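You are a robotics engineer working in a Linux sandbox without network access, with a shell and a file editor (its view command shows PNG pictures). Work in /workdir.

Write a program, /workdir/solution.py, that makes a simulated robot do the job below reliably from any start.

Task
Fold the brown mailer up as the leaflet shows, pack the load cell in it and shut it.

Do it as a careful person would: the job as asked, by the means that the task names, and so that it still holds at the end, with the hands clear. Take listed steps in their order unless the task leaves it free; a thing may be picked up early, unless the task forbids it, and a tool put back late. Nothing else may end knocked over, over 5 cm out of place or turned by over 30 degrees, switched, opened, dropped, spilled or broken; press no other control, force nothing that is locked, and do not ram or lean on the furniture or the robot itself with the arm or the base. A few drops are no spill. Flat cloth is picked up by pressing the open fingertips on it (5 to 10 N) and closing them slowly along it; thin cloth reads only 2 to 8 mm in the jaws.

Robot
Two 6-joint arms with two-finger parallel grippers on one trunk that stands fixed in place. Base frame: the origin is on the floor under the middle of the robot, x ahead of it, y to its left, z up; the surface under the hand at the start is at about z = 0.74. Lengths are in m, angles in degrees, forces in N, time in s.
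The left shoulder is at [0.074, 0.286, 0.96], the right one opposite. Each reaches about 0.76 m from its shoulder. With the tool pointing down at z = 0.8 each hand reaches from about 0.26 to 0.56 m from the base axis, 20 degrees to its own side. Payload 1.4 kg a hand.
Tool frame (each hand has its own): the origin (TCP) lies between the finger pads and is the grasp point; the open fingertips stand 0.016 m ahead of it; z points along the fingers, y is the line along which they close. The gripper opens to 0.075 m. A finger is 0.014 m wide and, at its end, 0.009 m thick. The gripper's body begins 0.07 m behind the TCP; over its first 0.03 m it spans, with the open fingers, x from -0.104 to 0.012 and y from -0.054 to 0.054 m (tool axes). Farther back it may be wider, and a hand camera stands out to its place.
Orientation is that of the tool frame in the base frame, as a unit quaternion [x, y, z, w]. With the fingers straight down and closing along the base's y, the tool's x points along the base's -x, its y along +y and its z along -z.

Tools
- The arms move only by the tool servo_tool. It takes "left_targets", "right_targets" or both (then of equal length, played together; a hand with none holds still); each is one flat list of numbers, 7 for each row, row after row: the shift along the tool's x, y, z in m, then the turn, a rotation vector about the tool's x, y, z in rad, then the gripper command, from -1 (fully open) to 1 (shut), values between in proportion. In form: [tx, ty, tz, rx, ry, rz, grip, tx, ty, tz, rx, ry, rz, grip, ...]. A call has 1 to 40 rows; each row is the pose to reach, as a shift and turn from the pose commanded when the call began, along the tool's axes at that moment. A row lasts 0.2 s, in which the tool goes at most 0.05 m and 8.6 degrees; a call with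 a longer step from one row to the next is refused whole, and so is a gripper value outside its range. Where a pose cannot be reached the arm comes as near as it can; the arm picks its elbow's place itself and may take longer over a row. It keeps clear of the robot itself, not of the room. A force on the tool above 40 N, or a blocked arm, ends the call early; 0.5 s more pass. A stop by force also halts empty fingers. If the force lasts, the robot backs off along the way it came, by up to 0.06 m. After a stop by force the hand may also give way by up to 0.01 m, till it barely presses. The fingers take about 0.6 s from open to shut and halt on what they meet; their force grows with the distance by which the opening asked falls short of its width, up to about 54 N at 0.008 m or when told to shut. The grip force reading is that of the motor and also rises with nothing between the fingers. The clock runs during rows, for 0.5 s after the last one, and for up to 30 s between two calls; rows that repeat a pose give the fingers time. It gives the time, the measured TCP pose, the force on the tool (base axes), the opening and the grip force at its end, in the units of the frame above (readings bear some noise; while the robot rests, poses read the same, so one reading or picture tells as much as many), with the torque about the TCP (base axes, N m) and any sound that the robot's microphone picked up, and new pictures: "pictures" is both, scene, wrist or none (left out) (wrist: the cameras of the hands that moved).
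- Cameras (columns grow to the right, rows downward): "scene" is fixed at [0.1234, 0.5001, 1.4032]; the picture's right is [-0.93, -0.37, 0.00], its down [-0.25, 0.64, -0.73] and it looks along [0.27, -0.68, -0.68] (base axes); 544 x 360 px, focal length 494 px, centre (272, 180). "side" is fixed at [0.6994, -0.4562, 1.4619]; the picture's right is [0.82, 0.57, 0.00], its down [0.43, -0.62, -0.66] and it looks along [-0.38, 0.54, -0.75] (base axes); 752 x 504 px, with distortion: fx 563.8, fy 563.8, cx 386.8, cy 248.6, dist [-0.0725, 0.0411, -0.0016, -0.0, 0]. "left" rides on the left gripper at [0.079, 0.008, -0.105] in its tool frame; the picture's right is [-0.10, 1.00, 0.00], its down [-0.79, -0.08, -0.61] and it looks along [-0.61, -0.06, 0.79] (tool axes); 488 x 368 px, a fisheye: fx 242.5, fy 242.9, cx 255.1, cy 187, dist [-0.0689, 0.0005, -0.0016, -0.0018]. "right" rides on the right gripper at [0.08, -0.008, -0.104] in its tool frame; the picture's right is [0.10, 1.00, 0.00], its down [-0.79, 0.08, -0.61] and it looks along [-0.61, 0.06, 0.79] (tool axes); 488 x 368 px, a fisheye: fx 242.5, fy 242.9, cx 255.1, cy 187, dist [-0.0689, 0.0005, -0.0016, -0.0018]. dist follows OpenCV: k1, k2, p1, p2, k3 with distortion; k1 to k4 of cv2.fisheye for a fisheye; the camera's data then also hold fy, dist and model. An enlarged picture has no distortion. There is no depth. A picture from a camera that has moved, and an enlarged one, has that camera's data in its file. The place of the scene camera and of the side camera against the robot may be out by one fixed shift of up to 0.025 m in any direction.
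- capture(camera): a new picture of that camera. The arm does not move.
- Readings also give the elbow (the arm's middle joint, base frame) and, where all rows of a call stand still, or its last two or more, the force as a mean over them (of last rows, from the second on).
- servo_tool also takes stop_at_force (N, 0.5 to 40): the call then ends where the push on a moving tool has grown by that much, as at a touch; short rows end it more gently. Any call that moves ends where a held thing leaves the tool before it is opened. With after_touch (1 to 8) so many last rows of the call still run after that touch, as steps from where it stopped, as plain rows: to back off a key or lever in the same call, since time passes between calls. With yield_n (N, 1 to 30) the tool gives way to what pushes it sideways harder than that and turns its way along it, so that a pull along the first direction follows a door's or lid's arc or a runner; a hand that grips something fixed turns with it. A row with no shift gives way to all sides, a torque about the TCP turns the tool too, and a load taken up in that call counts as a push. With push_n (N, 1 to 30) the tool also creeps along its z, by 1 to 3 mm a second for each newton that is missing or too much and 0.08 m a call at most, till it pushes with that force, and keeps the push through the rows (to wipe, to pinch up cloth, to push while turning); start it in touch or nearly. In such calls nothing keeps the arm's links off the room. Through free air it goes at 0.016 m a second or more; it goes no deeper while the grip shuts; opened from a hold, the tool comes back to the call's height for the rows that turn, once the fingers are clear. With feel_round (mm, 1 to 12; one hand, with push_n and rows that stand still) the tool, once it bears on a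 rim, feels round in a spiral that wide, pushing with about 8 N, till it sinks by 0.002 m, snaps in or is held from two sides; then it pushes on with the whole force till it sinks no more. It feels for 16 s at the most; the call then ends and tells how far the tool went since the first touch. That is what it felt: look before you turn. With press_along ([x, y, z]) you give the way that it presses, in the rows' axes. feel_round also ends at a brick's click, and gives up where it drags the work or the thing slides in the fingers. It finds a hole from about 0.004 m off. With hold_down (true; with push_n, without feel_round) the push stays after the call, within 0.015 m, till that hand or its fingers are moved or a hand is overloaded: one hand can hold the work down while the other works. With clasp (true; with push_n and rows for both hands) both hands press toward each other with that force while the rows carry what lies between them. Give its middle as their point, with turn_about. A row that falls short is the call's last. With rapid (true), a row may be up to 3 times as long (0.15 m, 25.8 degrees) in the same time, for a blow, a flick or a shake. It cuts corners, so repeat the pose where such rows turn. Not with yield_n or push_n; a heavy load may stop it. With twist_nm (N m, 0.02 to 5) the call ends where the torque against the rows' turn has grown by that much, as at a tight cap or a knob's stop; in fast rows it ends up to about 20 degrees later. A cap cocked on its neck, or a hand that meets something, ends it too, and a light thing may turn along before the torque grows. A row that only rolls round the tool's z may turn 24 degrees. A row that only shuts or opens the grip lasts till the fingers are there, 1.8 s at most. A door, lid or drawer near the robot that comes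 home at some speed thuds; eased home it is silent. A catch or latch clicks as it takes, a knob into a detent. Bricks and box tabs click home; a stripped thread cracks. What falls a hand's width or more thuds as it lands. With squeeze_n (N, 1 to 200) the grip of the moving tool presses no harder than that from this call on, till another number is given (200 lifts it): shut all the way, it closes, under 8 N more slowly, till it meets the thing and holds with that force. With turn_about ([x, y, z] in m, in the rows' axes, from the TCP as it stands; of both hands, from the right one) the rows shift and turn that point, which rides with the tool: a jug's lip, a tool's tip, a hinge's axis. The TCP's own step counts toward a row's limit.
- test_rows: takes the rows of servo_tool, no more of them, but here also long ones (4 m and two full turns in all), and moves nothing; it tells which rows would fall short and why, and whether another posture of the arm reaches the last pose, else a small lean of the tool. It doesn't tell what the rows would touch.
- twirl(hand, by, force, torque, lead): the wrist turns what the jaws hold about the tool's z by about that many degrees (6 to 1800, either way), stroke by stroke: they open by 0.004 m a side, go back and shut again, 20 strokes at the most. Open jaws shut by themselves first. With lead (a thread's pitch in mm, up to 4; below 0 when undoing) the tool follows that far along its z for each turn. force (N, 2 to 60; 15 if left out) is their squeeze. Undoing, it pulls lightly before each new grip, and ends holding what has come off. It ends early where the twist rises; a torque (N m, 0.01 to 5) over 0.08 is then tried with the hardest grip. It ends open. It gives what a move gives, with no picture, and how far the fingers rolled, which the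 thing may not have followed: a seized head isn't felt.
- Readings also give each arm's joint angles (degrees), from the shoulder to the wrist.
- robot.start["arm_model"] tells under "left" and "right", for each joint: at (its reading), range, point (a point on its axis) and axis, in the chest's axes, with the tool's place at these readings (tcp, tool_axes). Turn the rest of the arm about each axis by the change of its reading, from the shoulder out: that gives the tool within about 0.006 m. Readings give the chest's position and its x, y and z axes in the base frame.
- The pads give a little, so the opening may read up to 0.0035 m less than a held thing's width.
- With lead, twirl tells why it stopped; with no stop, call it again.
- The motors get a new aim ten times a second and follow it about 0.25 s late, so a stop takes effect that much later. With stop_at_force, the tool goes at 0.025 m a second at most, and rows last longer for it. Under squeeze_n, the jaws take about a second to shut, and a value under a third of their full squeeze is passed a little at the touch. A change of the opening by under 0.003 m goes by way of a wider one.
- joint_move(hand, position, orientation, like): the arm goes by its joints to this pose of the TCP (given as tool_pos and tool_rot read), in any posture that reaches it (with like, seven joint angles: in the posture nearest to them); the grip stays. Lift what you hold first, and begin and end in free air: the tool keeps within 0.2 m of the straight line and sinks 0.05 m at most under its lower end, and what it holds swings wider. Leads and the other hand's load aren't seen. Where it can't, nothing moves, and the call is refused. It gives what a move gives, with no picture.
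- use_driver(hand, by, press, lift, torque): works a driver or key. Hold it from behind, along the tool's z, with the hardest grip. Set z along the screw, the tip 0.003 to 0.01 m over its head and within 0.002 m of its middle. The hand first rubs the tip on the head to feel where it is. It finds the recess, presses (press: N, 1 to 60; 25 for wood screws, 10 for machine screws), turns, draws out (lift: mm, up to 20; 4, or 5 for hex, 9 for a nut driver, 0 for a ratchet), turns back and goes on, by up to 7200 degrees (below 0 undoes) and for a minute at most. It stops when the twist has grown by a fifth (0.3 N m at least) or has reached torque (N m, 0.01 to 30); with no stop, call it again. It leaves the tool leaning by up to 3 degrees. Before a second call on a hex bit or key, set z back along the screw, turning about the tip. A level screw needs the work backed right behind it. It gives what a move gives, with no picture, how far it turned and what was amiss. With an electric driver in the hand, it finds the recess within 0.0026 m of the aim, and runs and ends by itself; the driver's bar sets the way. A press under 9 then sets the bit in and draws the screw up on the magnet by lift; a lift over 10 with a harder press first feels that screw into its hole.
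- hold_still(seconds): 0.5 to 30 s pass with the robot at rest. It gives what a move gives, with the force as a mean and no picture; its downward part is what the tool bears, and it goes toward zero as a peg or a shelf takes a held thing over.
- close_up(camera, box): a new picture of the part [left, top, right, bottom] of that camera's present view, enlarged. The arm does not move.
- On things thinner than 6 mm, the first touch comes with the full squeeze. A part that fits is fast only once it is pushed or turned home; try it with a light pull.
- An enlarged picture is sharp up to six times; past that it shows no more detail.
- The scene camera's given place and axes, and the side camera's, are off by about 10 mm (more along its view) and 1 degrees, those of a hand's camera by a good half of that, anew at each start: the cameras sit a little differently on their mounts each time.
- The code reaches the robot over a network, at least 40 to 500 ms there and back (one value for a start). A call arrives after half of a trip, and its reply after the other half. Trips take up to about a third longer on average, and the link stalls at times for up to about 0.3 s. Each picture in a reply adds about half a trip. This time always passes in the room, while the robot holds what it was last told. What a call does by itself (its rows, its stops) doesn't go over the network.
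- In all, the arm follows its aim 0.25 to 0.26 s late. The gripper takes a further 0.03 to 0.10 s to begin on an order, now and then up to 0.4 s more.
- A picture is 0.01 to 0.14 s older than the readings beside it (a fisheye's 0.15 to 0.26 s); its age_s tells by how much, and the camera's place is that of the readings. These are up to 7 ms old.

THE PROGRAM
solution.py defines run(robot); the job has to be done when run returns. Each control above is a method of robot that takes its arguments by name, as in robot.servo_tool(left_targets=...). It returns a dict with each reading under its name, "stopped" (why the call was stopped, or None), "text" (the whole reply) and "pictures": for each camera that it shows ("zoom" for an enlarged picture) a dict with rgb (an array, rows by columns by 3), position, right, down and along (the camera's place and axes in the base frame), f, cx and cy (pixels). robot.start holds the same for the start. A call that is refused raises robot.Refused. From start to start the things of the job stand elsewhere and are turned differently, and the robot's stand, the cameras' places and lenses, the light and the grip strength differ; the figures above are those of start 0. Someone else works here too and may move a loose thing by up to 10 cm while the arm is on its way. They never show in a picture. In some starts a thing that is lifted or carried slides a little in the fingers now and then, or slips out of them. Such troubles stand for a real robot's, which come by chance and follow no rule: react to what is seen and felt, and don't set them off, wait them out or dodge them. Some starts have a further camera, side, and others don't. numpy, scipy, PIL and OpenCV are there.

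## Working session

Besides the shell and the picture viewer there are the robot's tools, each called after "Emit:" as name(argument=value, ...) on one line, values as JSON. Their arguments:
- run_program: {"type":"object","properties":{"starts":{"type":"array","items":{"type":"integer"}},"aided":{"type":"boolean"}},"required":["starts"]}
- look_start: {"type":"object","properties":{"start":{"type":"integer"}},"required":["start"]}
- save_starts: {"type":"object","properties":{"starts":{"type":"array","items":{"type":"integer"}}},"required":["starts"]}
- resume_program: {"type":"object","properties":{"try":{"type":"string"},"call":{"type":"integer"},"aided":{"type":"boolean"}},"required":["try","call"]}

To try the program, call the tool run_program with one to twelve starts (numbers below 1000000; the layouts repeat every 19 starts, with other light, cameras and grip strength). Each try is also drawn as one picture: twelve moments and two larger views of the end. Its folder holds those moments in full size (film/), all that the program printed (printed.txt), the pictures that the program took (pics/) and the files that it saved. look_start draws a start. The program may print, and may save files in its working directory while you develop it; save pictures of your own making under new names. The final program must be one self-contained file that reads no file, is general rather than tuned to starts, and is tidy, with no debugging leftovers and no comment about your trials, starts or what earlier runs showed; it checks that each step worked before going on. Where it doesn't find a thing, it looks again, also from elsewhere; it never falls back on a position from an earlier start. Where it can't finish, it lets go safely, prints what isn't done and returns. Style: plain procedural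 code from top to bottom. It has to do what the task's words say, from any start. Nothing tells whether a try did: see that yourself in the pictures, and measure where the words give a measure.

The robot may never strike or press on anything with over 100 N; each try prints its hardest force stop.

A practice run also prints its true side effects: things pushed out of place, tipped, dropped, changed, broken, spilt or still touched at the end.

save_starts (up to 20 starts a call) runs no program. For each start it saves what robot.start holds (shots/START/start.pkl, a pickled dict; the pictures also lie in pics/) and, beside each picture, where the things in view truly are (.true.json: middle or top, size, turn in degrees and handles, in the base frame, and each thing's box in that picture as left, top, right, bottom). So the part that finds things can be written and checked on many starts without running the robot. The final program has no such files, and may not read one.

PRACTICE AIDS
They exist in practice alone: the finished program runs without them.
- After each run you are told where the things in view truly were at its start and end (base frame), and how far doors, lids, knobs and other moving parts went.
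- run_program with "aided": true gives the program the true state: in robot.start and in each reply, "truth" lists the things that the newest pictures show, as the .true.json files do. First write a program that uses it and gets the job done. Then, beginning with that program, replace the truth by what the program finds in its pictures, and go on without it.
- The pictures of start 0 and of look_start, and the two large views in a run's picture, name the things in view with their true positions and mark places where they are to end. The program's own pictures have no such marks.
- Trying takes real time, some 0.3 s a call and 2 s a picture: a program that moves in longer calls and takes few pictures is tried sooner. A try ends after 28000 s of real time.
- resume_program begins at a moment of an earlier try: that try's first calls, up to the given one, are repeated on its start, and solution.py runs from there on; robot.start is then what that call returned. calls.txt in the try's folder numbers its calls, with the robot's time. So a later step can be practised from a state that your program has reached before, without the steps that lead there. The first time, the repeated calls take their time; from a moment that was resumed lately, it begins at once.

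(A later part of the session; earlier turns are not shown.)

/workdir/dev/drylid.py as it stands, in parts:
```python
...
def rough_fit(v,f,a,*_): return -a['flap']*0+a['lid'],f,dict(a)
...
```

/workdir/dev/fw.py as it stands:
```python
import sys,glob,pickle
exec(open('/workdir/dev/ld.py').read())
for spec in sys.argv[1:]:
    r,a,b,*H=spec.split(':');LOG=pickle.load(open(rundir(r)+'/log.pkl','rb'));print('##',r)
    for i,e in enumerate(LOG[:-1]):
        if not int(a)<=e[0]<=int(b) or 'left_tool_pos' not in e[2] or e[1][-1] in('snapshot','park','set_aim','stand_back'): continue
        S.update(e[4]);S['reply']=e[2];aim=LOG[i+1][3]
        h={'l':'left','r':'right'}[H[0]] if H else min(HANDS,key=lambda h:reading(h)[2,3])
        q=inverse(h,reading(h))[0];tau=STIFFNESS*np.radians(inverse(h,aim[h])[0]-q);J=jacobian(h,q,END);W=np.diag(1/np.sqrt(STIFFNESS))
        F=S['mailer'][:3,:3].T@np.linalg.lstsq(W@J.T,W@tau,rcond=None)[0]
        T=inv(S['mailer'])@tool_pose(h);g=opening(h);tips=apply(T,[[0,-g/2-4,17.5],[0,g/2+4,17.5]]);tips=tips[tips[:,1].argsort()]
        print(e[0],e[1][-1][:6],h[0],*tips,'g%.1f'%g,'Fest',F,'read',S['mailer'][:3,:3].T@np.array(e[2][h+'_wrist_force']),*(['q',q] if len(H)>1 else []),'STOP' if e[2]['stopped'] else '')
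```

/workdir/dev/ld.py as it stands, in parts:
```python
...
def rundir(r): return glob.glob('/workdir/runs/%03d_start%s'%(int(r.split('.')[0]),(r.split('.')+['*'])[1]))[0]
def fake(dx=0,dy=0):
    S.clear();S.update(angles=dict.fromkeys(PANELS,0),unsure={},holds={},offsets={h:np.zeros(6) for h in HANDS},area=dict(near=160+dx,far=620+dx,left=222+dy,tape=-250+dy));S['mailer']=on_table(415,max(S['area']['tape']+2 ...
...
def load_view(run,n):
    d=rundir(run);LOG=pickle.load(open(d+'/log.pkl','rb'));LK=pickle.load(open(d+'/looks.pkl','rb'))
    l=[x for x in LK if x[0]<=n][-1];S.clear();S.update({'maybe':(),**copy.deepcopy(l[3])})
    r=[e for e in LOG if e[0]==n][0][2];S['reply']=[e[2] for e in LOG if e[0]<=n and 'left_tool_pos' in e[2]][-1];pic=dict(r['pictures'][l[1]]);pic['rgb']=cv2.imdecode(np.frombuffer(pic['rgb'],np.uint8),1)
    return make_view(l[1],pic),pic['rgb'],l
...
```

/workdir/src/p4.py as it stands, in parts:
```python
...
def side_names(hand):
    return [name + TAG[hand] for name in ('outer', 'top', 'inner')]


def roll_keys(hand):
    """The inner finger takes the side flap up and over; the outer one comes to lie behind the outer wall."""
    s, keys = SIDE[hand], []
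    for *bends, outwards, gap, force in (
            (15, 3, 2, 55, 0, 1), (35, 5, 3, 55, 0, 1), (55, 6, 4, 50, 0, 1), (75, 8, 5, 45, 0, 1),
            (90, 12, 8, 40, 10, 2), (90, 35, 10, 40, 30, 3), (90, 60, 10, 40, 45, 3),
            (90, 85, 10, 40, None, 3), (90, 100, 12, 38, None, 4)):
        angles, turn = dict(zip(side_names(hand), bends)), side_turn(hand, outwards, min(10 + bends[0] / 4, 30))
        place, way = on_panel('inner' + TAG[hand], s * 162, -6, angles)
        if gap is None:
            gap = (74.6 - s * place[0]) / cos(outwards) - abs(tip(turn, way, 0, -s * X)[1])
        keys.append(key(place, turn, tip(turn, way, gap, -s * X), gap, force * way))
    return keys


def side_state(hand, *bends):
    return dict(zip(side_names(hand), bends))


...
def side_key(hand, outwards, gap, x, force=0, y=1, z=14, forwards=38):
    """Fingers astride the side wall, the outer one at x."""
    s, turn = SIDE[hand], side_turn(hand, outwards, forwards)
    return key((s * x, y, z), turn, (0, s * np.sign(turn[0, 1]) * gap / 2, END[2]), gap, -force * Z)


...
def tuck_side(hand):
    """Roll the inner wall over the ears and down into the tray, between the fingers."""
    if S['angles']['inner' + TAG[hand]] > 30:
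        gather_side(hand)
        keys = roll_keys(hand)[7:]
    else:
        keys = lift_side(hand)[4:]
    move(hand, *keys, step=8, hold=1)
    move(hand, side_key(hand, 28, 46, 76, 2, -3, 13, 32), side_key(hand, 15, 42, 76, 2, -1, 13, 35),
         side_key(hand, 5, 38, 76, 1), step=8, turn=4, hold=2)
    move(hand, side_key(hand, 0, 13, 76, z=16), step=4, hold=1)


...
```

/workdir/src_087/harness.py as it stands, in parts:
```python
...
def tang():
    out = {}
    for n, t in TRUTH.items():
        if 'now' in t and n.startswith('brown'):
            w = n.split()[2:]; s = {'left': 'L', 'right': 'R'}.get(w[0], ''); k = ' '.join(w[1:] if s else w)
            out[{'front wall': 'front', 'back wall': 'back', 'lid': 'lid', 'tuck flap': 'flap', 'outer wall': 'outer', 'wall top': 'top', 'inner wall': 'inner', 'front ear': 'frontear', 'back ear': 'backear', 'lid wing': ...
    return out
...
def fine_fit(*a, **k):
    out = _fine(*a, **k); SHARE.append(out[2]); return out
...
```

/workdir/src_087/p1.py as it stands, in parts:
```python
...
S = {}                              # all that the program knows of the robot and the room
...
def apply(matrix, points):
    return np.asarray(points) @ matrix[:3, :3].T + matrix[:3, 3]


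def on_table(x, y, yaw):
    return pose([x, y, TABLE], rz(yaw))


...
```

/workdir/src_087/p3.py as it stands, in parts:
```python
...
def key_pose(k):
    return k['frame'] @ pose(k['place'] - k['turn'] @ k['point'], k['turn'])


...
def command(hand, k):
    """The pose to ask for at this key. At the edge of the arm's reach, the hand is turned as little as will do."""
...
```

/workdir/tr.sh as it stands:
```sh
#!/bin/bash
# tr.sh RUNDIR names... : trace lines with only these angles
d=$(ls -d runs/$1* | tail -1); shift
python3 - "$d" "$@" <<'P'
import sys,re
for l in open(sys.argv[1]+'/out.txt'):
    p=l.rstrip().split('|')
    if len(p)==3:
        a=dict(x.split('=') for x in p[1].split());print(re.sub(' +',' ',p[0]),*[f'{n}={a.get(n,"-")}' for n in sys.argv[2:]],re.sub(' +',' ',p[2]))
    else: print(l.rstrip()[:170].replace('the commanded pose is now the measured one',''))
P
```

```bash
cd /workdir; for s in 21 22 23 24 27 29 26 31; do echo "# $s"; python3 dev/fw.py 88.$s:370:640:l | cut -c1-100 | grep -E 'tuck_f|shut_l' | head -5;  ./tr.sh 088_start$s flap back lid front wingL wingR | grep -E -A1 'tuck_flap_in:1910' | head -2 | cut -c1-150;  ./tr.sh 088_start$s flap back lid front wingL wingR | grep -E 'tuck_flap_in:1906' | head -1 | cut -c1-150; done
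```

```text
# 21
426 tuck_f l [  9. -46.  47.] [  9. -19.  69.] g27.4 Fest [ 1.  3. -5.] read [-0. -1.  4.] 
428 tuck_f l [  6. -77.  66.] [ 6. -9. 66.] g59.8 Fest [ 0. -1. -2.] read [ 0. -2.  2.] 
430 shut_l l [  5. -81.  48.] [  5. -13.  48.] g59.8 Fest [ 0. -2. -7.] read [1. 2. 8.] 
431 shut_l l [-19. -80. 122.] [-19. -12. 121.] g59.7 Fest [-0. -0.  2.] read [-1. -5. -2.] 
 429 tuck_flap_in:1910 l[ 6 -43 66] g59.8  flap=95 back=92 lid=74 front=79 wingL=98 wingR=103  [426 46 741] -90.0 0
  433 look l [433  36 -93] [  7.2 -10.4  -2.7] front=78/79 back=94/92 lid=84/92 flap=92/88 wingR=97/103 q 0.97
 427 tuck_flap_in:1906 l[ 9 -33 58] g27.4  flap=105 back=92 lid=75 front=82 wingL=98 wingR=103  [423 46 741] -91.0 0
# 22
473 tuck_f l [  7. -47.  45.] [  7. -18.  67.] g28.2 Fest [ 0.  1. -3.] read [-0. -1.  3.] 
475 tuck_f l [  6. -78.  66.] [  6. -10.  66.] g60.2 Fest [ 1. -1. -2.] read [-0. -2.  2.] 
477 shut_l l [  6. -81.  52.] [  5. -13.  51.] g60.2 Fest [ 1. -2. -9.] read [ 0. -1.  8.] 
478 shut_l l [-18. -80. 122.] [-18. -12. 121.] g60.2 Fest [-0. -0.  2.] read [-0.  1. -1.] 
554 tuck_f l [ 10. -28.  93.] [10.  8. 95.] g27.8 Fest [ 0. -0. -3.] read [-0. -6.  1.] STOP
 476 tuck_flap_in:1910 l[ 6 -44 66] g60.2  flap=94 back=92 lid=74 front=78 wingL=100 wingR=103  [414 103 741] -99.0 0
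  482 look l [ 424   86 -101] [  9.8 -17.3  -2.4] front=78/78 back=93/92 lid=51/52 flap=64/73 wingR=97/103 q 0.76 0.97
 474 tuck_flap_in:1906 l[ 7 -32 56] g28.2  flap=118 back=92 lid=77 front=78 wingL=100 wingR=104  [419 104 741] -96.0 0
# 23
436 tuck_f l [  9. -43.  51.] [  9. -15.  73.] g28.2 Fest [ 2.  3. -6.] read [ 0. -0. -0.] STOP
439 tuck_f l [ 10. -44.  49.] [  9. -16.  72.] g28.2 Fest [ 2.  3. -6.] read [-0.  0.  5.] 
441 tuck_f l [  9. -74.  69.] [ 9. -6. 70.] g59.9 Fest [ 0. -1. -3.] read [-1. -3.  1.] 
443 shut_l l [  8. -80.  50.] [  8. -13.  49.] g59.9 Fest [-0. -2. -7.] read [1. 2. 7.] 
444 shut_l l [-18. -81. 123.] [-18. -13. 122.] g59.9 Fest [-0. -0.  2.] read [ 1. -0. -2.] 
 442 tuck_flap_in:1910 l[ 9 -40 69] g59.9  flap=94 back=92 lid=71 front=78 wingL=96 wingR=103  [429 122 741] -98.0 0
  446 look l [428 139 -96] [-1.2 17.5  2.3] front=80/78 back=91/92 lid=94/92 flap=89/87 wingR=97/103 q 0.94
 440 tuck_flap_in:1906 l[ 9 -30 61] g28.2  flap=107 back=92 lid=74 front=81 wingL=96 wingR=103  [430 122 741] -98.0 0
# 24
421 tuck_f l [  9. -49.  45.] [  9. -20.  67.] g28.1 Fest [ 1.  2. -4.] read [ 0. -1.  4.] 
423 tuck_f l [  8. -78.  67.] [  8. -10.  67.] g59.7 Fest [ 0. -1. -2.] read [ 0. -2.  2.] 
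425 shut_l l [  8. -81.  50.] [  8. -13.  50.] g59.7 Fest [ 0. -1. -7.] read [-1. -1.  8.] 
426 shut_l l [-20. -82. 122.] [-20. -14. 121.] g59.6 Fest [0. 0. 2.] read [ 1. -4. -1.] 
 424 tuck_flap_in:1910 l[ 8 -44 67] g59.7  flap=94 back=92 lid=74 front=78 wingL=100 wingR=103  [447 211 741] -96.0 0
  428 look l [445 206 -97] [-2.2 -4.9 -0.7] front=77/78 back=92/92 lid=92/92 flap=83/87 wingR=97/103 q 0.96
 422 tuck_flap_in:1906 l[ 9 -34 56] g28.1  flap=107 back=92 lid=78 front=78 wingL=100 wingR=103  [447 211 741] -96.0 0
# 27
422 tuck_f l [  6. -46.  47.] [  6. -18.  69.] g28.3 Fest [ 2.  3. -5.] read [-0.  0.  0.] STOP
425 tuck_f l [  6. -48.  45.] [  6. -19.  68.] g28.1 Fest [ 2.  3. -5.] read [-1. -2.  6.] 
427 tuck_f l [  7. -77.  66.] [  7. -10.  66.] g59.7 Fest [ 0. -1. -2.] read [-0. -1.  1.] 
429 shut_l l [  7. -82.  51.] [  6. -14.  50.] g59.7 Fest [ 0. -1. -8.] read [1. 0. 7.] 
430 shut_l l [-18. -81. 122.] [-18. -13. 122.] g59.7 Fest [-0. -0.  2.] read [ 0. -0. -2.] 
 428 tuck_flap_in:1910 l[ 7 -44 66] g59.7  flap=93 back=92 lid=73 front=77 wingL=99 wingR=103  [427 114 741] -101.0 0
  432 look l [ 421  113 -100] [-6.2 -1.2  0.8] front=92/77 back=92/92 lid=91/92 flap=78/87 wingR=97/103 q 0.87
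 426 tuck_flap_in:1906 l[ 6 -33 57] g28.1  flap=107 back=92 lid=79 front=77 wingL=99 wingR=103  [438 117 741] -97.0 0
# 29
456 tuck_f l [  7. -46.  45.] [  8. -17.  68.] g28.6 Fest [ 0.  0. -3.] read [-2. -0.  3.] 
458 tuck_f l [  7. -77.  66.] [ 6. -9. 66.] g60.1 Fest [ 0. -1. -2.] read [ 0. -1.  1.] 
460 shut_l l [  6. -81.  50.] [  6. -12.  50.] g60.2 Fest [ 0. -2. -8.] read [0. 2. 9.] 
461 shut_l l [-19. -80. 123.] [-19. -12. 122.] g60.2 Fest [-0. -0.  1.] read [ 0. -0. -2.] 
 459 tuck_flap_in:1910 l[ 6 -43 66] g60.1  flap=94 back=92 lid=73 front=78 wingL=98 wingR=103  [418 111 741] -99.0 0
  463 look l [ 422  103 -102] [ 4.  -8.5 -2.5] front=83/78 back=88/92 lid=91/92 flap=100/87 wingR=97/103 q 0.91
 457 tuck_flap_in:1906 l[ 7 -32 56] g28.6  flap=107 back=92 lid=77 front=78 wingL=98 wingR=103  [427 114 741] -95.0 0
# 26
454 tuck_f l [  8. -53. 108.] [  7.  25. 110.] g69.7 Fest [ 1. -1. -4.] read [ 1.  3. -0.] 
456 tuck_f l [  9. -63.  83.] [ 9. 19. 91.] g74.8 Fest [ 2. -2. -8.] read [-1.  6.  5.] 
458 shut_l l [ 10. -52.  82.] [ 9. 16. 90.] g60.1 Fest [  4.   0. -21.] read [-2. -4. 16.] 
459 shut_l l [-19. -70. 132.] [-19.  -2. 135.] g59.9 Fest [ 1. -0. -3.] read [ 2. -4. -3.] 
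590 tuck_f l [ 12. -49.  47.] [ 11. -21.  69.] g27.1 Fest [ 1.  3. -6.] read [-0. -2.  6.] 
 593 tuck_flap_in:1910 l[ 10 -42 68] g59.8  flap=91 back=90 lid=72 front=77 wingL=99 wingR=103  [428 138 741] -121.0 0
  597 look l [ 436  149 -119] [ 7.6 10.9  1.5] front=76/77 back=91/-99 lid=93/94 flap=82/85 wingR=97/103 q 0.95
 591 tuck_flap_in:1906 l[ 11 -35 58] g27.1  flap=93 back=90 lid=80 front=78 wingL=99 wingR=103  [434 136 741] -118.0 0
# 31
423 tuck_f l [  7. -60.  97.] [ 7. 17. 95.] g69.6 Fest [-0. -1.  0.] read [ 0.  2. -0.] 
425 tuck_f l [  5. -96.  65.] [  4. -13.  63.] g74.8 Fest [ 1. -1. -2.] read [-0.  0.  1.] 
427 shut_l l [  5. -85.  57.] [  4. -18.  55.] g59.8 Fest [  2.  -0. -12.] read [-1. -2. 13.] 
428 shut_l l [-17. -81. 122.] [-17. -14. 121.] g59.7 Fest [-1. -0.  2.] read [ 1. -0. -2.] 
491 tuck_f l [ 11. -44.  52.] [ 11. -16.  74.] g27.6 Fest [ 2.  4. -8.] read [-2. -2.  7.] 
 494 tuck_flap_in:1910 l[ 10 -40 70] g59.8  flap=96 back=92 lid=71 front=81 wingL=98 wingR=103  [378 76 741] -108.0 0
  498 look l [ 375   79 -108] [-3.2  2.6  0.4] front=79/80 back=91/92 lid=96/92 flap=89/88 wingR=97/103 q 0.96
 492 tuck_flap_in:1906 l[ 11 -30 63] g27.6  flap=111 back=92 lid=72 front=87 wingL=98 wingR=103  [377 76 741] -109.0 0
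```

View /tmp/s.jpg

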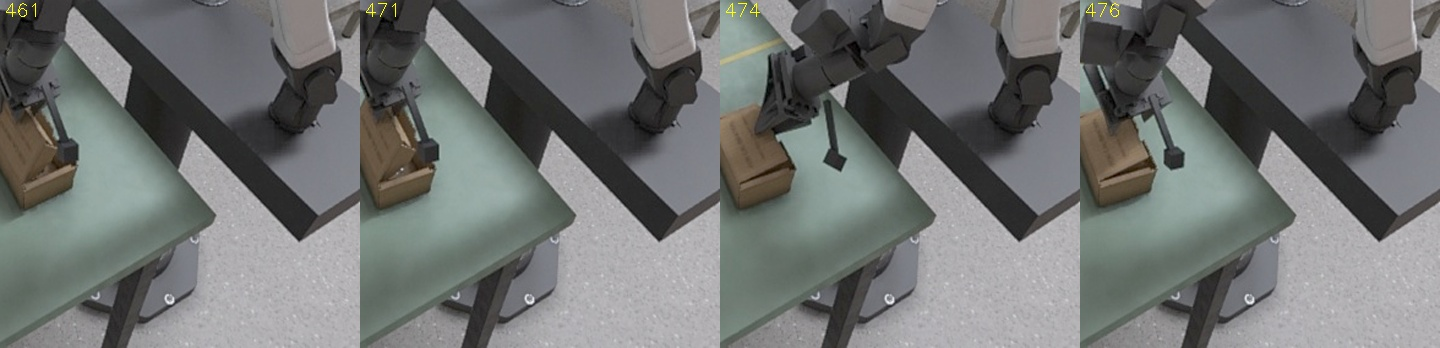

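```bash
cd /workdir; cat > /tmp/t4.py <<'E'
exec(open('/workdir/dev/ld.py').read())
np.set_printoptions(precision=1)
for r in ('88.22','88.24','88.27'):
  LOG=pickle.load(open(rundir(r)+'/log.pkl','rb'));last=None
  for e in LOG:
    T={t['name']:t for t in e[2].get('truth') or []}
    if e[0]>330 and e[0]<500 and 'load cell' in T and 'brown mailer' in T:
        m,c=T['brown mailer'],T['load cell'];F=on_table(m['centre'][0]*1000,m['centre'][1]*1000,m['yaw'])
        p=apply(inv(F),np.array(c['centre'])*1000)
        if last is None or norm(p-last)>2.5: print(r,e[0],e[1][-1],p,c.get('yaw'),c.get('tilt'),c.get('size'))
        last=p
E
python3 /tmp/t4.py; grep -n -i "click" runs/088_start2[12479]/out.txt | cut -c1-140; cat runs/088_start22/calls.txt | sed -n 476,481p | cut -c1-250
```

```text
88.22 331 snapshot [253.1 121.6  18. ] 27.0 0 [0.052, 0.06, 0.036]
88.22 342 pick_cell [256.2 122.4  18. ] 27.0 0 [0.052, 0.06, 0.036]
88.22 343 carry_cell [253.  119.6  18. ] 34.0 0 [0.052, 0.06, 0.036]
88.22 368 carry_cell [159.2  -2.1  36. ] 24.0 1 [0.052, 0.06, 0.036]
88.22 369 carry_cell [-10.5   7.8  38. ] 24.0 1 [0.052, 0.06, 0.036]
88.22 370 carry_cell [-8.6  6.6 21. ] 24.0 0 [0.052, 0.06, 0.036]
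88.22 372 carry_cell [-6.7  4.5 21. ] 28.0 0 [0.052, 0.06, 0.036]
88.22 419 settle [-7.9  2.4 21. ] 27.0 0 [0.052, 0.06, 0.036]
88.24 331 snapshot [-3.9  7.1 21. ] -97.0 0 [0.052, 0.06, 0.036]
88.27 331 pinch_shut [-2.9  4.1 21. ] 160.0 0 [0.052, 0.06, 0.036]
88.27 348 fold_wing [-3.  1. 21.] 159.0 0 [0.052, 0.06, 0.036]
runs/088_start21/out.txt:44:  ! 268 ['seat_tab'] heard click
runs/088_start21/out.txt:50:  ! 301 ['seat_tab'] heard click
runs/088_start22/out.txt:46:  ! 281 ['seat_tab'] heard click
runs/088_start22/out.txt:52:  ! 323 ['seat_tab'] heard click
runs/088_start24/out.txt:39:  ! 247 ['seat_tab'] heard click
runs/088_start24/out.txt:46:  ! 294 ['seat_tab'] heard click
runs/088_start27/out.txt:40:  ! 248 ['seat_tab'] heard click
runs/088_start29/out.txt:47:  ! 282 ['seat_tab'] heard click
runs/088_start29/out.txt:54:  ! 331 ['seat_tab'] heard click
476 1109.8 s capture
477 1113.2 s servo_tool
478 1117.0 s servo_tool
479 1119.7 s servo_tool
480 1120.2 s capture
481 1126.9 s servo_tool
```

```bash
cd /workdir; for s in 21 22 23 24 27 29 26 31; do echo "# $s"; ./tr.sh 088_start$s flap lid | grep -E 'fold_flap:18(91|93|95)' | awk '{printf "%s ", $0; print ""}' | sed -E 's/.*fold_flap:18(..) l\[ *([-0-9]+) +([-0-9]+) +([0-9]+)\] g([0-9.]+).*flap=([-0-9]+) lid=([-0-9]+).*/\1:(\3,\4)g\5 f\6 l\7/' | awk '{printf "%s | ", $0} /^95/{print ""}' | sed -E 's/.*(91[^|]*\| 91[^|]*\| 91[^|]*\| 93.*)/\1/'; done; python3 dev/fw.py 88.22:450:461:l 88.24:400:412:l | cut -c1-130
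```

```text
# 21
91:(-5,125)g48.5 f66 l27 | 91:(-2,114)g48.6 f87 l27 | 91:(4,107)g48.6 f105 l26 | 93:(1,105)g28.5 f117 l26 | 95:(0,105)g28.0 f118 l26 | 
# 22
91:(-7,124)g48.1 f73 l28 | 91:(-2,114)g48.2 f97 l27 | 91:(5,107)g48.3 f118 l27 | 93:(2,106)g28.5 f127 l26 | 95:(-2,105)g28.3 f123 l26 | 
91 l42 | 91:(5,109)g48.0 f92 l42 | 91:(5,109)g48.1 f92 l43 | 93:(15,102)g28.5 f124 l44 | 95:(12,102)g27.9 f122 l44 | 
91:(-5,107)g47.7 f21 l82 | 91:(-3,107)g47.9 f21 l82 | 91:(3,104)g48.3 f21 l82 | 93:(13,99)g28.3 f11 l82 | 95:(8,98)g27.4 f9 l82 | 
# 23
91:(-8,124)g48.0 f71 l28 | 91:(-3,112)g48.1 f95 l27 | 91:(4,106)g47.7 f115 l27 | 93:(1,105)g28.5 f122 l26 | 95:(-1,105)g28.5 f120 l26 | 
# 24
91:(-6,125)g47.9 f66 l29 | 91:(-2,114)g48.2 f92 l29 | 91:(5,108)g48.3 f113 l28 | 93:(0,107)g28.8 f118 l27 | 95:(-2,107)g27.6 f117 l27 | 
# 27
91:(-2,128)g48.4 f65 l27 | 91:(2,114)g48.9 f93 l27 | 91:(7,109)g48.8 f110 l27 | 93:(4,106)g26.6 f120 l26 | 95:(2,106)g28.2 f117 l26 | 
# 29
91:(-2,126)g48.5 f66 l29 | 91:(2,114)g47.9 f94 l29 | 91:(8,108)g48.0 f116 l28 | 93:(4,106)g28.3 f121 l28 | 95:(0,106)g27.9 f118 l28 | 
# 26
91:(6,133)g47.8 f- l25 | 91:(13,127)g48.4 f-3 l24 | 91:(20,123)g48.3 f-8 l23 | 93:(17,122)g28.2 f-13 l21 | 95:(5,115)g27.7 f-3 l23 | 
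91:(-7,118)g48.3 f78 l29 | 91:(-6,115)g48.3 f82 l29 | 91:(0,107)g48.3 f99 l29 | 93:(2,107)g28.2 f112 l30 | 95:(1,107)g28.2 f112 l30 | 
# 31
91:(-2,129)g48.0 f62 l28 | 91:(1,118)g48.1 f85 l28 | 91:(6,111)g48.5 f109 l28 | 93:(3,109)g28.5 f119 l27 | 95:(-1,107)g27.8 f118 l27 | 
91:(-3,127)g48.1 f72 l26 | 91:(1,115)g48.1 f92 l27 | 91:(4,108)g48.1 f106 l27 | 93:(3,108)g28.1 f119 l26 | 95:(2,107)g28.1 f118 l26 | 
## 88.22
450 press_ l [  8. -36. 131.] [  8.  20. 137.] g48.1 Fest [ 0.  0. -4.] read [-0. -2.  3.] 
452 press_ l [  7. -35. 122.] [  7.  21. 126.] g48.1 Fest [ 1.  1. -5.] read [-2. -4.  3.] 
454 press_ l [  7. -30. 113.] [  7.  26. 114.] g48.2 Fest [ 1.  2. -4.] read [-1. -4.  4.] 
456 press_ l [  7. -23. 107.] [  7.  33. 108.] g48.3 Fest [ 1.  4. -4.] read [ -2. -12.   3.] 
458 fold_f l [  7. -17. 106.] [  7.  20. 106.] g28.5 Fest [ 1.  4. -4.] read [-1. -5.  2.] 
460 fold_f l [  8. -21. 106.] [  8.  16. 105.] g28.3 Fest [ 1.  0. -4.] read [-0. -2.  3.] 
## 88.24
400 press_ l [  9. -34. 123.] [  9.  22. 127.] g47.9 Fest [ 1.  1. -5.] read [ 1. -3.  4.] 
402 press_ l [  9. -30. 113.] [  9.  26. 114.] g48.2 Fest [ 1.  3. -4.] read [-1. -5.  3.] 
404 press_ l [  9. -23. 107.] [  9.  34. 109.] g48.3 Fest [ 1.  4. -4.] read [-1. -5.  4.] 
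406 fold_f l [  8. -18. 107.] [  9.  19. 107.] g28.8 Fest [ 1.  4. -4.] read [-1. -7.  4.] 
408 fold_f l [ 10. -20. 107.] [ 10.  16. 106.] g27.6 Fest [ 1.  0. -4.] read [-0. -1.  4.] 
410 leave_ l [ 10. -20. 107.] [ 10.  16. 107.] g27.7 Fest [ 0.  0. -4.] read [-1. -0.  4.] 
412 leave_ l [ 10. -21. 107.] [ 10.  15. 107.] g27.8 Fest [ 1.  0. -4.] read [-1. -0.  3.] 
```

```bash
cd /workdir; for s in 21 23 24 27 29 26 31; do echo "# $s"; ./tr.sh 088_start$s flap | sed -n '/== 13/,$p' | cut -c1-130; done; python3 dev/fw.py 88.24:429:480:l | cut -c1-130 | grep square; sed -n '/^def lay_out_panels/,/^def rim_points/p' src/p1.py
```

```text
# 21
== 13 square the front wall call 433 t 913.6
  435 look l [434  35 -93] [  7.8 -10.6  -2.8] front=78/79 back=94/92 q 0.96
  447 look l [443  36 -99] [  7.2 -10.1  -1.8] front=86/84 back=93/92 lid=87/92 q 0.97
DONE t 960.1
# 23
== 13 square the front wall call 446 t 843.2
  448 look l [428 140 -96] [-1.1 17.7  2.1] front=80/78 back=91/92 q 0.96
  460 look l [438 139 -97] [-0.3 17.6  2.2] front=87/88 back=92/92 lid=92/92 q 0.94
DONE t 880.3
# 24
== 13 square the front wall call 428 t 949.1
  430 look l [445 207 -96] [-2.2 -4.5 -0.5] front=76/78 back=92/92 q 0.96
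  442 look l [450 206 -95] [-2.  -4.6 -0.4] front=81/82 back=91/90 lid=92/94 q 0.98
>> 442 Trying to square the front wall: the box is not square and shut.
  449 look l [450 206 -96] [-1.8 -5.  -0.6] front=81/82 back=91/90 q 0.97
  461 look l [ 463  206 -100] [-2.5 -3.7 -0.8] front=96/89 back=92/-99 lid=98/92 q 0.95
DONE t 1041.1
# 27
== 13 square the front wall call 432 t 890.1
  434 look l [ 418  113 -100] [-8.7 -0.8  0.5] front=92/77 back=89/92 q 0.91
  446 look l [ 429  112 -102] [-7.1 -1.3  0.6] front=79/78 back=92/92 lid=95/92 q 0.97
>> 446 Trying to square the front wall: the box is not square and shut.
  453 look l [ 428  112 -103] [-8.2 -1.5  0.5] front=80/78 back=91/92 q 0.98
  465 look l [ 441  110 -105] [-6.7 -1.3  0.4] front=84/78 back=92/92 lid=93/92 q 0.96
DONE t 975.5
# 29
== 13 square the front wall call 463 t 868.7
  465 look l [ 424  102 -101] [ 5.7 -9.3 -2.4] front=80/78 back=90/92 q 0.97
  477 look l [ 435  100 -101] [  7.3 -10.3  -2.2] front=85/89 back=92/92 lid=89/92 q 0.95
DONE t 910.5
# 26
== 13 square the front wall call 597 t 1172.6
  599 look l [ 436  149 -119] [ 7.6 11.2  1.6] front=74/77 back=91/-99 q 0.93
  611 look l [ 445  146 -125] [ 8.2 12.1  1.7] front=93/89 back=93/-99 lid=90/92 q 0.97
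DONE t 1216.5
# 31
== 13 square the front wall call 498 t 955.8
  500 look l [ 375   79 -108] [-3.1  2.8  0.4] front=80/80 back=91/92 q 0.96
  512 look l [ 384   77 -110] [-2.   3.2  0.2] front=82/89 back=91/92 lid=92/92 q 0.95
>> 512 Trying to square the front wall: the box is not square and shut.
  519 look l [ 384   77 -110] [-1.9  3.2  0.1] front=83/89 back=92/92 q 0.95
  531 look l [ 392   77 -112] [-1.8  4.6  0.1] front=80/91 back=90/90 lid=88/94 q 0.95
>> 531 Trying to square the front wall: the box is not square and shut.
  538 look l [ 392   75 -112] [-2.3  3.3 -0.2] front=87/91 back=90/90 q 0.98
  550 look l [ 409   69 -114] [-2.3  4.   0.8] front=86/90 back=91/91 lid=93/92 q 0.97
DONE t 1076.0
431 square l [-21. -74. 107.] [-22.   7. 124.] g74.5 Fest [ 0.  0. -1.] read [1. 0. 1.] 
432 square l [-21. -72.  62.] [-22.   9.  79.] g74.5 Fest [-0. -0. -0.] read [-0.  0.  0.] 
433 square l [-23. -76.  35.] [-23.   2.  51.] g72.0 Fest [ 0. -1. -8.] read [-0.  0.  6.] 
434 square l [-22. -56.  37.] [-22.   9.  51.] g58.0 Fest [-0.  0. -6.] read [ 0. -6.  7.] 
435 square l [-23. -50.  38.] [-22.   9.  52.] g51.8 Fest [-0.  0. -6.] read [-0. -1.  7.] 
436 square l [-23. -48.  40.] [-22.   6.  51.] g47.3 Fest [-0.  1. -7.] read [ 1. -4.  7.] 
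437 square l [-22. -48.  40.] [-22.   5.  51.] g46.0 Fest [-0.  1. -7.] read [-3.  2.  7.] 
439 square l [-23. -61.  34.] [-22.  11.  51.] g66.3 Fest [-1. -3. -3.] read [-1.  2.  4.] 
440 square l [-51. -69. 103.] [-51.   3. 118.] g66.1 Fest [-1. -1.  2.] read [ 0.  1. -3.] 
450 square l [-21. -72. 107.] [-21.   7. 124.] g72.3 Fest [-0. -0. -0.] read [0. 1. 1.] 
451 square l [-20. -73.  63.] [-20.   6.  79.] g72.3 Fest [-0.  0. -1.] read [ 1. -6.  0.] 
452 square l [-22. -77.  35.] [-22.   2.  50.] g72.4 Fest [ 0. -1. -8.] read [0. 1. 6.] 
453 square l [-22. -57.  37.] [-22.   7.  52.] g57.9 Fest [-0.  1. -7.] read [ 0. -6.  4.] 
454 square l [-22. -50.  38.] [-22.   9.  51.] g52.7 Fest [-0.  0. -6.] read [-1.  4.  5.] 
455 square l [-22. -47.  38.] [-22.   9.  51.] g49.2 Fest [-0.  0. -6.] read [ 1. -8.  5.] 
456 square l [-23. -43.  40.] [-23.   7.  51.] g43.7 Fest [ 0.  1. -7.] read [-0. -2.  7.] 
458 square l [-22. -63.  35.] [-22.  10.  51.] g66.1 Fest [-1. -2. -3.] read [1. 1. 4.] 
459 square l [-51. -68. 104.] [-51.   4. 119.] g65.9 Fest [-0. -0.  2.] read [ 1. -1. -2.] 
def lay_out_panels():
    """Each panel of the flat blank: its parent, a point and the axis of its crease, and its outline."""
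    middle = {
        'base': (None, 0, 1, [(73.2, -44), (73.2, 44)]),
        'front': ('base', -44, -1, [(0.1, -81.5), (5.4, -83), (9.4, -86.9), (10.9, -92.4), (70.2, -92.4),
                                    (70.2, -44)]),
        'back': ('base', 44, 1, [(70.2, 44), (70.2, 93.2)]),
        'lid': ('back', 93.2, 1, [(62.3, 93.2), (62.3, 177.6)]),
        'flap': ('lid', 177.6, 1, [(57.2, 177.6), (57.2, 199), (55.6, 207), (51, 213.8), (44.3, 218.4),
                                   (36.2, 220)])}
    paired = {
        'outer': ('base', 73.2, [(73.2, -44), (79, -45.4), (122.3, -45.4), (122.3, 45.4), (79, 45.4),
                                 (73.2, 44)]),
        'top': ('outer', 122.3, [(122.3, -41.2), (129.2, -41.2), (129.2, 41.2), (122.3, 41.2)]),
        'inner': ('top', 129.2, [(129.2, -41.2), (175.7, -38.4), (175.7, -10), (178.7, -8), (178.7, 8),
                                 (175.7, 10), (175.7, 38.4), (129.2, 41.2)]),
        'frontear': ('front', 70.2, [(70.2, -90.2), (84.5, -89.5), (109.6, -75), (109.6, -50.5), (106, -47),
                                     (70.2, -47)]),
        'backear': ('back', 70.2, [(70.2, 47), (106, 47), (109.6, 50.5), (109.6, 75.5), (84.5, 90),
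                                   (70.2, 90.8)]),
        'wing': ('lid', 62.3, [(62.3, 95.8), (69, 97), (76, 101), (83, 107), (89.5, 113.5), (96, 122),
                               (101.8, 131.5), (101.8, 157), (62.3, 170.5)])}
    panels = {name: (parent, np.array([0, y, 0]), np.array([way, 0, 0]), np.array(half + mirror(half)))
              for name, (parent, y, way, half) in middle.items()}
    for (name, (parent, x, outline)), hand in product(paired.items(), HANDS):
        s, tag = SIDE[hand], TAG[hand]
        panels[name + tag] = (parent if parent in middle else parent + tag, np.array([s * x, 0, 0]),
                              np.array([0, -s, 0]), np.array(outline if s > 0 else mirror(outline)))
    return panels


def rim_points(spacing):
```

```bash
cd /workdir; cat > /tmp/t5.py <<'E'
exec(open('/workdir/dev/ld.py').read())
fake()
for h in ('right',):
  ks=roll_keys(h)+[side_key(h, 28, 46, 76, 2, -3, 13, 32), side_key(h, 15, 42, 76, 2, -1, 13, 35),side_key(h, 5, 38, 76, 1)]
  for k in ks[3:]:
    for T in (inv(S['mailer'])@key_pose(k),inv(S['mailer'])@command(h,k)):
        g=k['gap'];t=apply(T,[[0,-g/2,17.5],[0,g/2,17.5]]);t=t[t[:,0].argsort()]
        print(*t,end='  | ')
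    print(round(g))
E
python3 /tmp/t5.py; for s in 17 20 21 22 23 24 26 27 28 29 31; do python3 dev/fw.py 88.$s:230:330:r | grep -E 'tuck_s r \[ *[0-9]' | head -1 | cut -c1-110; done;  for s in 17 20 21 22 23 24 26 27 28 29 31; do python3 dev/fw.py 88.$s:200:280:l | grep -E 'tuck_s l \[ *-' | head -1 | cut -c1-110; done
```

```text
[95. -4. 83.] [95. -4. 83.]  | [91. -5. 86.] [91. -5. 86.]  | 0
[68.  2. 87.] [75.  5. 82.]  | [62. -1. 89.] [70.  2. 83.]  | 10
[52.  2. 80.] [75. 12. 63.]  | [50. -5. 74.] [73.  4. 57.]  | 30
[37.  0. 70.] [71. 15. 45.]  | [42. -9. 57.] [77.  5. 32.]  | 45
[34.  0. 53.] [75. 17. 23.]  | [44. -9. 35.] [86.  6.  7.]  | 54
[35.  0. 42.] [75. 15. 15.]  | [ 54. -12.  17.] [95.  0. -7.]  | 50
[ 35. -14.  31.] [76. -3. 13.]  | [ 41. -23.  21.] [ 83. -12.   3.]  | 46
[35. -7. 22.] [76. -1. 13.]  | [ 41. -16.  12.] [ 82. -10.   4.]  | 42
[38. -1. 17.] [76.  1. 14.]  | [41. -5. 12.] [79. -3. 10.]  | 38
266 tuck_s r [41. -3. 36.] [88. 14.  6.] g49.7 Fest [-1.  1. -4.] read [ 1. -1.  4.] 
276 tuck_s r [37.  4. 46.] [84. 22. 16.] g50.1 Fest [-1.  1. -6.] read [ 4. -2.  4.] 
246 tuck_s r [ 33. -48.  38.] [ 33. -37.  38.] g2.4 Fest [-0. -0. -3.] read [ 1. -2.  4.] 
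260 tuck_s r [ 31. -47.  37.] [ 31. -37.  38.] g2.3 Fest [-0.  0. -3.] read [ 1. -2.  2.] 
240 tuck_s r [ 33. -49.  38.] [ 33. -38.  38.] g2.4 Fest [-1. -0. -4.] read [ 1. -1.  3.] 
231 tuck_s r [ 28. -47.  40.] [ 28. -37.  40.] g2.2 Fest [-0.  0. -4.] read [ 2. -2.  2.] 
251 tuck_s r [ 32. -47.  39.] [ 32. -37.  39.] g2.2 Fest [-0. -0. -4.] read [ 1. -3.  3.] 
272 tuck_s r [41. -5. 34.] [88. 12.  4.] g49.9 Fest [-0.  1. -4.] read [1. 0. 4.] 
244 tuck_s r [ 35. -47.  38.] [ 34. -37.  38.] g2.1 Fest [-1.  0. -4.] read [ 1. -2.  2.] 
262 tuck_s r [ 31. -47.  37.] [ 31. -37.  37.] g2.2 Fest [-0. -0. -3.] read [ 1. -2.  2.] 
238 tuck_s r [ 31. -49.  37.] [ 31. -39.  37.] g2.4 Fest [-1. -0. -3.] read [ 1. -2.  3.] 
221 tuck_s l [-38.  -3.  41.] [-85.  14.  11.] g49.7 Fest [ 1.  2. -5.] read [-1. -0.  3.] 
227 tuck_s l [-39.  -4.  38.] [-85.  13.   9.] g49.4 Fest [ 0.  1. -4.] read [-0.  1.  4.] 
246 tuck_s l [-38.  -5.  38.] [-85.  12.   8.] g50.3 Fest [ 0.  1. -4.] read [-0. -2.  4.] 
260 tuck_s l [-39.  -6.  38.] [-86.  10.   8.] g50.3 Fest [ 1.  1. -5.] read [ 1. -3.  3.] 
240 tuck_s l [-37.  -4.  40.] [-84.  13.  10.] g50.4 Fest [ 0.  1. -4.] read [-0. -1.  3.] 
226 tuck_s l [-38.  -3.  40.] [-84.  15.  10.] g49.5 Fest [ 0.  1. -4.] read [-0.  0.  3.] 
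251 tuck_s l [-38.  -4.  41.] [-84.  13.  11.] g49.5 Fest [ 1.  2. -5.] read [ 0. -2.  4.] 
227 tuck_s l [-37.  -4.  41.] [-83.  12.  11.] g49.6 Fest [ 1.  2. -5.] read [0. 0. 4.] 
244 tuck_s l [-37.  -6.  39.] [-82.  11.   8.] g49.6 Fest [-0.  1. -4.] read [ 0. -0.  3.] 
262 tuck_s l [-38.  -5.  40.] [-85.  12.   9.] g49.8 Fest [ 1.  1. -5.] read [ 0. -0.  4.] 
238 tuck_s l [-38.  -6.  38.] [-85.  11.   8.] g50.0 Fest [ 1.  1. -4.] read [ 1. -0.  3.] 
```

```bash
cd /workdir; cat > /tmp/t6.py <<'E'
exec(open('/workdir/dev/ld.py').read())
for run in sys.argv[1:]:
  d=rundir(run);LK=pickle.load(open(d+'/looks.pkl','rb'));LOG=pickle.load(open(d+'/log.pkl','rb'))
  for l in LK:
    mb=l[3].get('maybe')
    if not mb or 'lid' in mb[0]: continue
    n=[e[0] for e in LOG if e[0]>=l[0] and e[2].get('pictures') and e[1] and e[1][-1]=='glance'][0]
    view,rgb,l=load_view(run,n);tag=list(mb[0])[0][-1];hand='left' if tag=='L' else 'right'
    loose = ('front', 'back', 'lid', 'flap', 'outerL', 'outerR', 'wingL', 'wingR')
    spreads = {**{name: 5 for name in loose if S['angles'][name]}, **S['unsure']}
    out=[]
    for st in ({},*mb,side_state(hand,52,50,2)):
        sc,fr,an=rough_fit(view,S['mailer'],{**S['angles'],**st},spreads,l[2]);fr,an,sh=fine_fit(view,fr,an,list(spreads))
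        out.append((sc,sh,[round(an[k]) for k in side_names(hand)]))
    top=max(o[0] for o in out)
    tr=[round(t['now']) for k in ('outer wall','wall top','inner wall') for nm,t in l[4].items() if hand+' '+k in nm]
    print(run,n,l[1][0],tag,'true',tr,'|',' '.join(f"{o[2]}{o[0]-top:.0f}/{o[1]:.2f}".replace(', ',',') for o in out),flush=True)
E
(python3 /tmp/t6.py 88.28 88.27 87.7 > /tmp/a.txt &  python3 /tmp/t6.py 88.17 88.20 86.15 > /tmp/b.txt; wait); cat /tmp/a.txt /tmp/b.txt
```

```text
88.28 301 l R true [50, 2] | [46,50,63]-1398/0.76 [3,-3,-4]-520/0.74 [34,-3,-4]-2096/0.69 [69,81,102]-2085/0.75 [51,49,3]0/0.88
88.28 333 l R true [3] | [49,48,62]-590/0.77 [-1,3,-1]-417/0.82 [36,-6,-7]-1480/0.75 [72,82,97]-1410/0.76 [57,54,4]0/0.88
88.28 365 l R true [4] | [46,51,65]-720/0.74 [0,-1,-1]-741/0.77 [40,-2,-3]-1678/0.72 [82,85,97]-1420/0.78 [53,59,7]0/0.86
88.28 395 l R true [] | [49,47,62]-338/0.78 [-7,-7,-6]-749/0.72 [37,-4,-3]-2001/0.64 [69,82,99]-810/0.67 [61,57,10]0/0.77
88.27 305 r R true [90, 78, 102] | [63,54,72]-852/0.90 [-5,0,0]-6608/0.83 [63,4,0]-347/0.83 [95,89,102]0/0.92 [63,50,6]-1266/0.89
87.7 316 r R true [90, 78, 101] | [63,54,71]-840/0.89 [-6,0,0]-6545/0.78 [63,6,4]0/0.91 [90,82,98]-273/0.96 [63,41,-2]-821/0.87
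88.17 307 r R true [52, 54, 64] | [51,49,64]0/0.88 [45,11,2]-3004/0.81 [46,3,-3]-325/0.77 [93,86,102]-1986/0.83 [51,48,7]-630/0.89
88.17 335 l R true [72] | [51,49,65]-391/0.92 [-1,-7,-6]-1125/0.76 [43,2,2]-1482/0.80 [68,85,105]-1173/0.77 [60,58,6]0/0.86
88.17 361 l R true [72] | [51,54,65]-522/0.89 [0,-11,-11]-1333/0.77 [57,0,-2]-1865/0.82 [71,85,103]-855/0.80 [59,56,8]0/0.88
88.17 387 l R true [72] | [51,51,68]-506/0.92 [-4,-8,-9]-1577/0.78 [49,1,0]-1623/0.82 [69,84,100]-767/0.79 [62,53,5]0/0.87
88.17 413 l R true [13, 72] | [51,52,66]-707/0.86 [-5,-12,-13]-1300/0.74 [55,7,6]-1840/0.79 [69,83,102]-1419/0.69 [58,55,7]0/0.83
88.20 262 l L true [90, 70, 108] | [76,62,69]-1460/0.91 [-7,-1,-1]-5771/0.73 [76,7,0]-584/0.90 [93,83,98]0/0.90 [76,37,-10]-1109/0.89
88.20 301 l R true [51, 1, 1] | [44,50,69]-1800/0.49 [32,11,11]-909/0.54 [45,2,2]0/0.71 [94,86,102]-2835/0.53 [39,43,-6]-1605/0.48
88.20 356 l R true [52, 6, 1] | [44,50,67]-2346/0.56 [16,9,5]-1725/0.57 [51,3,3]0/0.77 [79,85,100]-3130/0.56 [46,34,-7]-901/0.53
88.20 404 r R true [53, 39, 66] | [53,50,62]0/0.89 [-2,-1,0]-7364/0.66 [54,11,7]-1129/0.78 [83,95,101]-2978/0.69 [53,58,10]-344/0.87
88.20 442 l R true [75] | [47,47,63]-464/0.71 [-5,-5,-5]-219/0.73 [42,1,-1]-2034/0.64 [73,85,100]-618/0.71 [64,55,5]0/0.69
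86.15 301 r R true [90, 78, 101] | [49,56,73]-730/0.86 [-2,-1,0]-7157/0.78 [49,-2,0]-56/0.77 [99,87,101]0/0.86 [49,54,8]-1237/0.87
```

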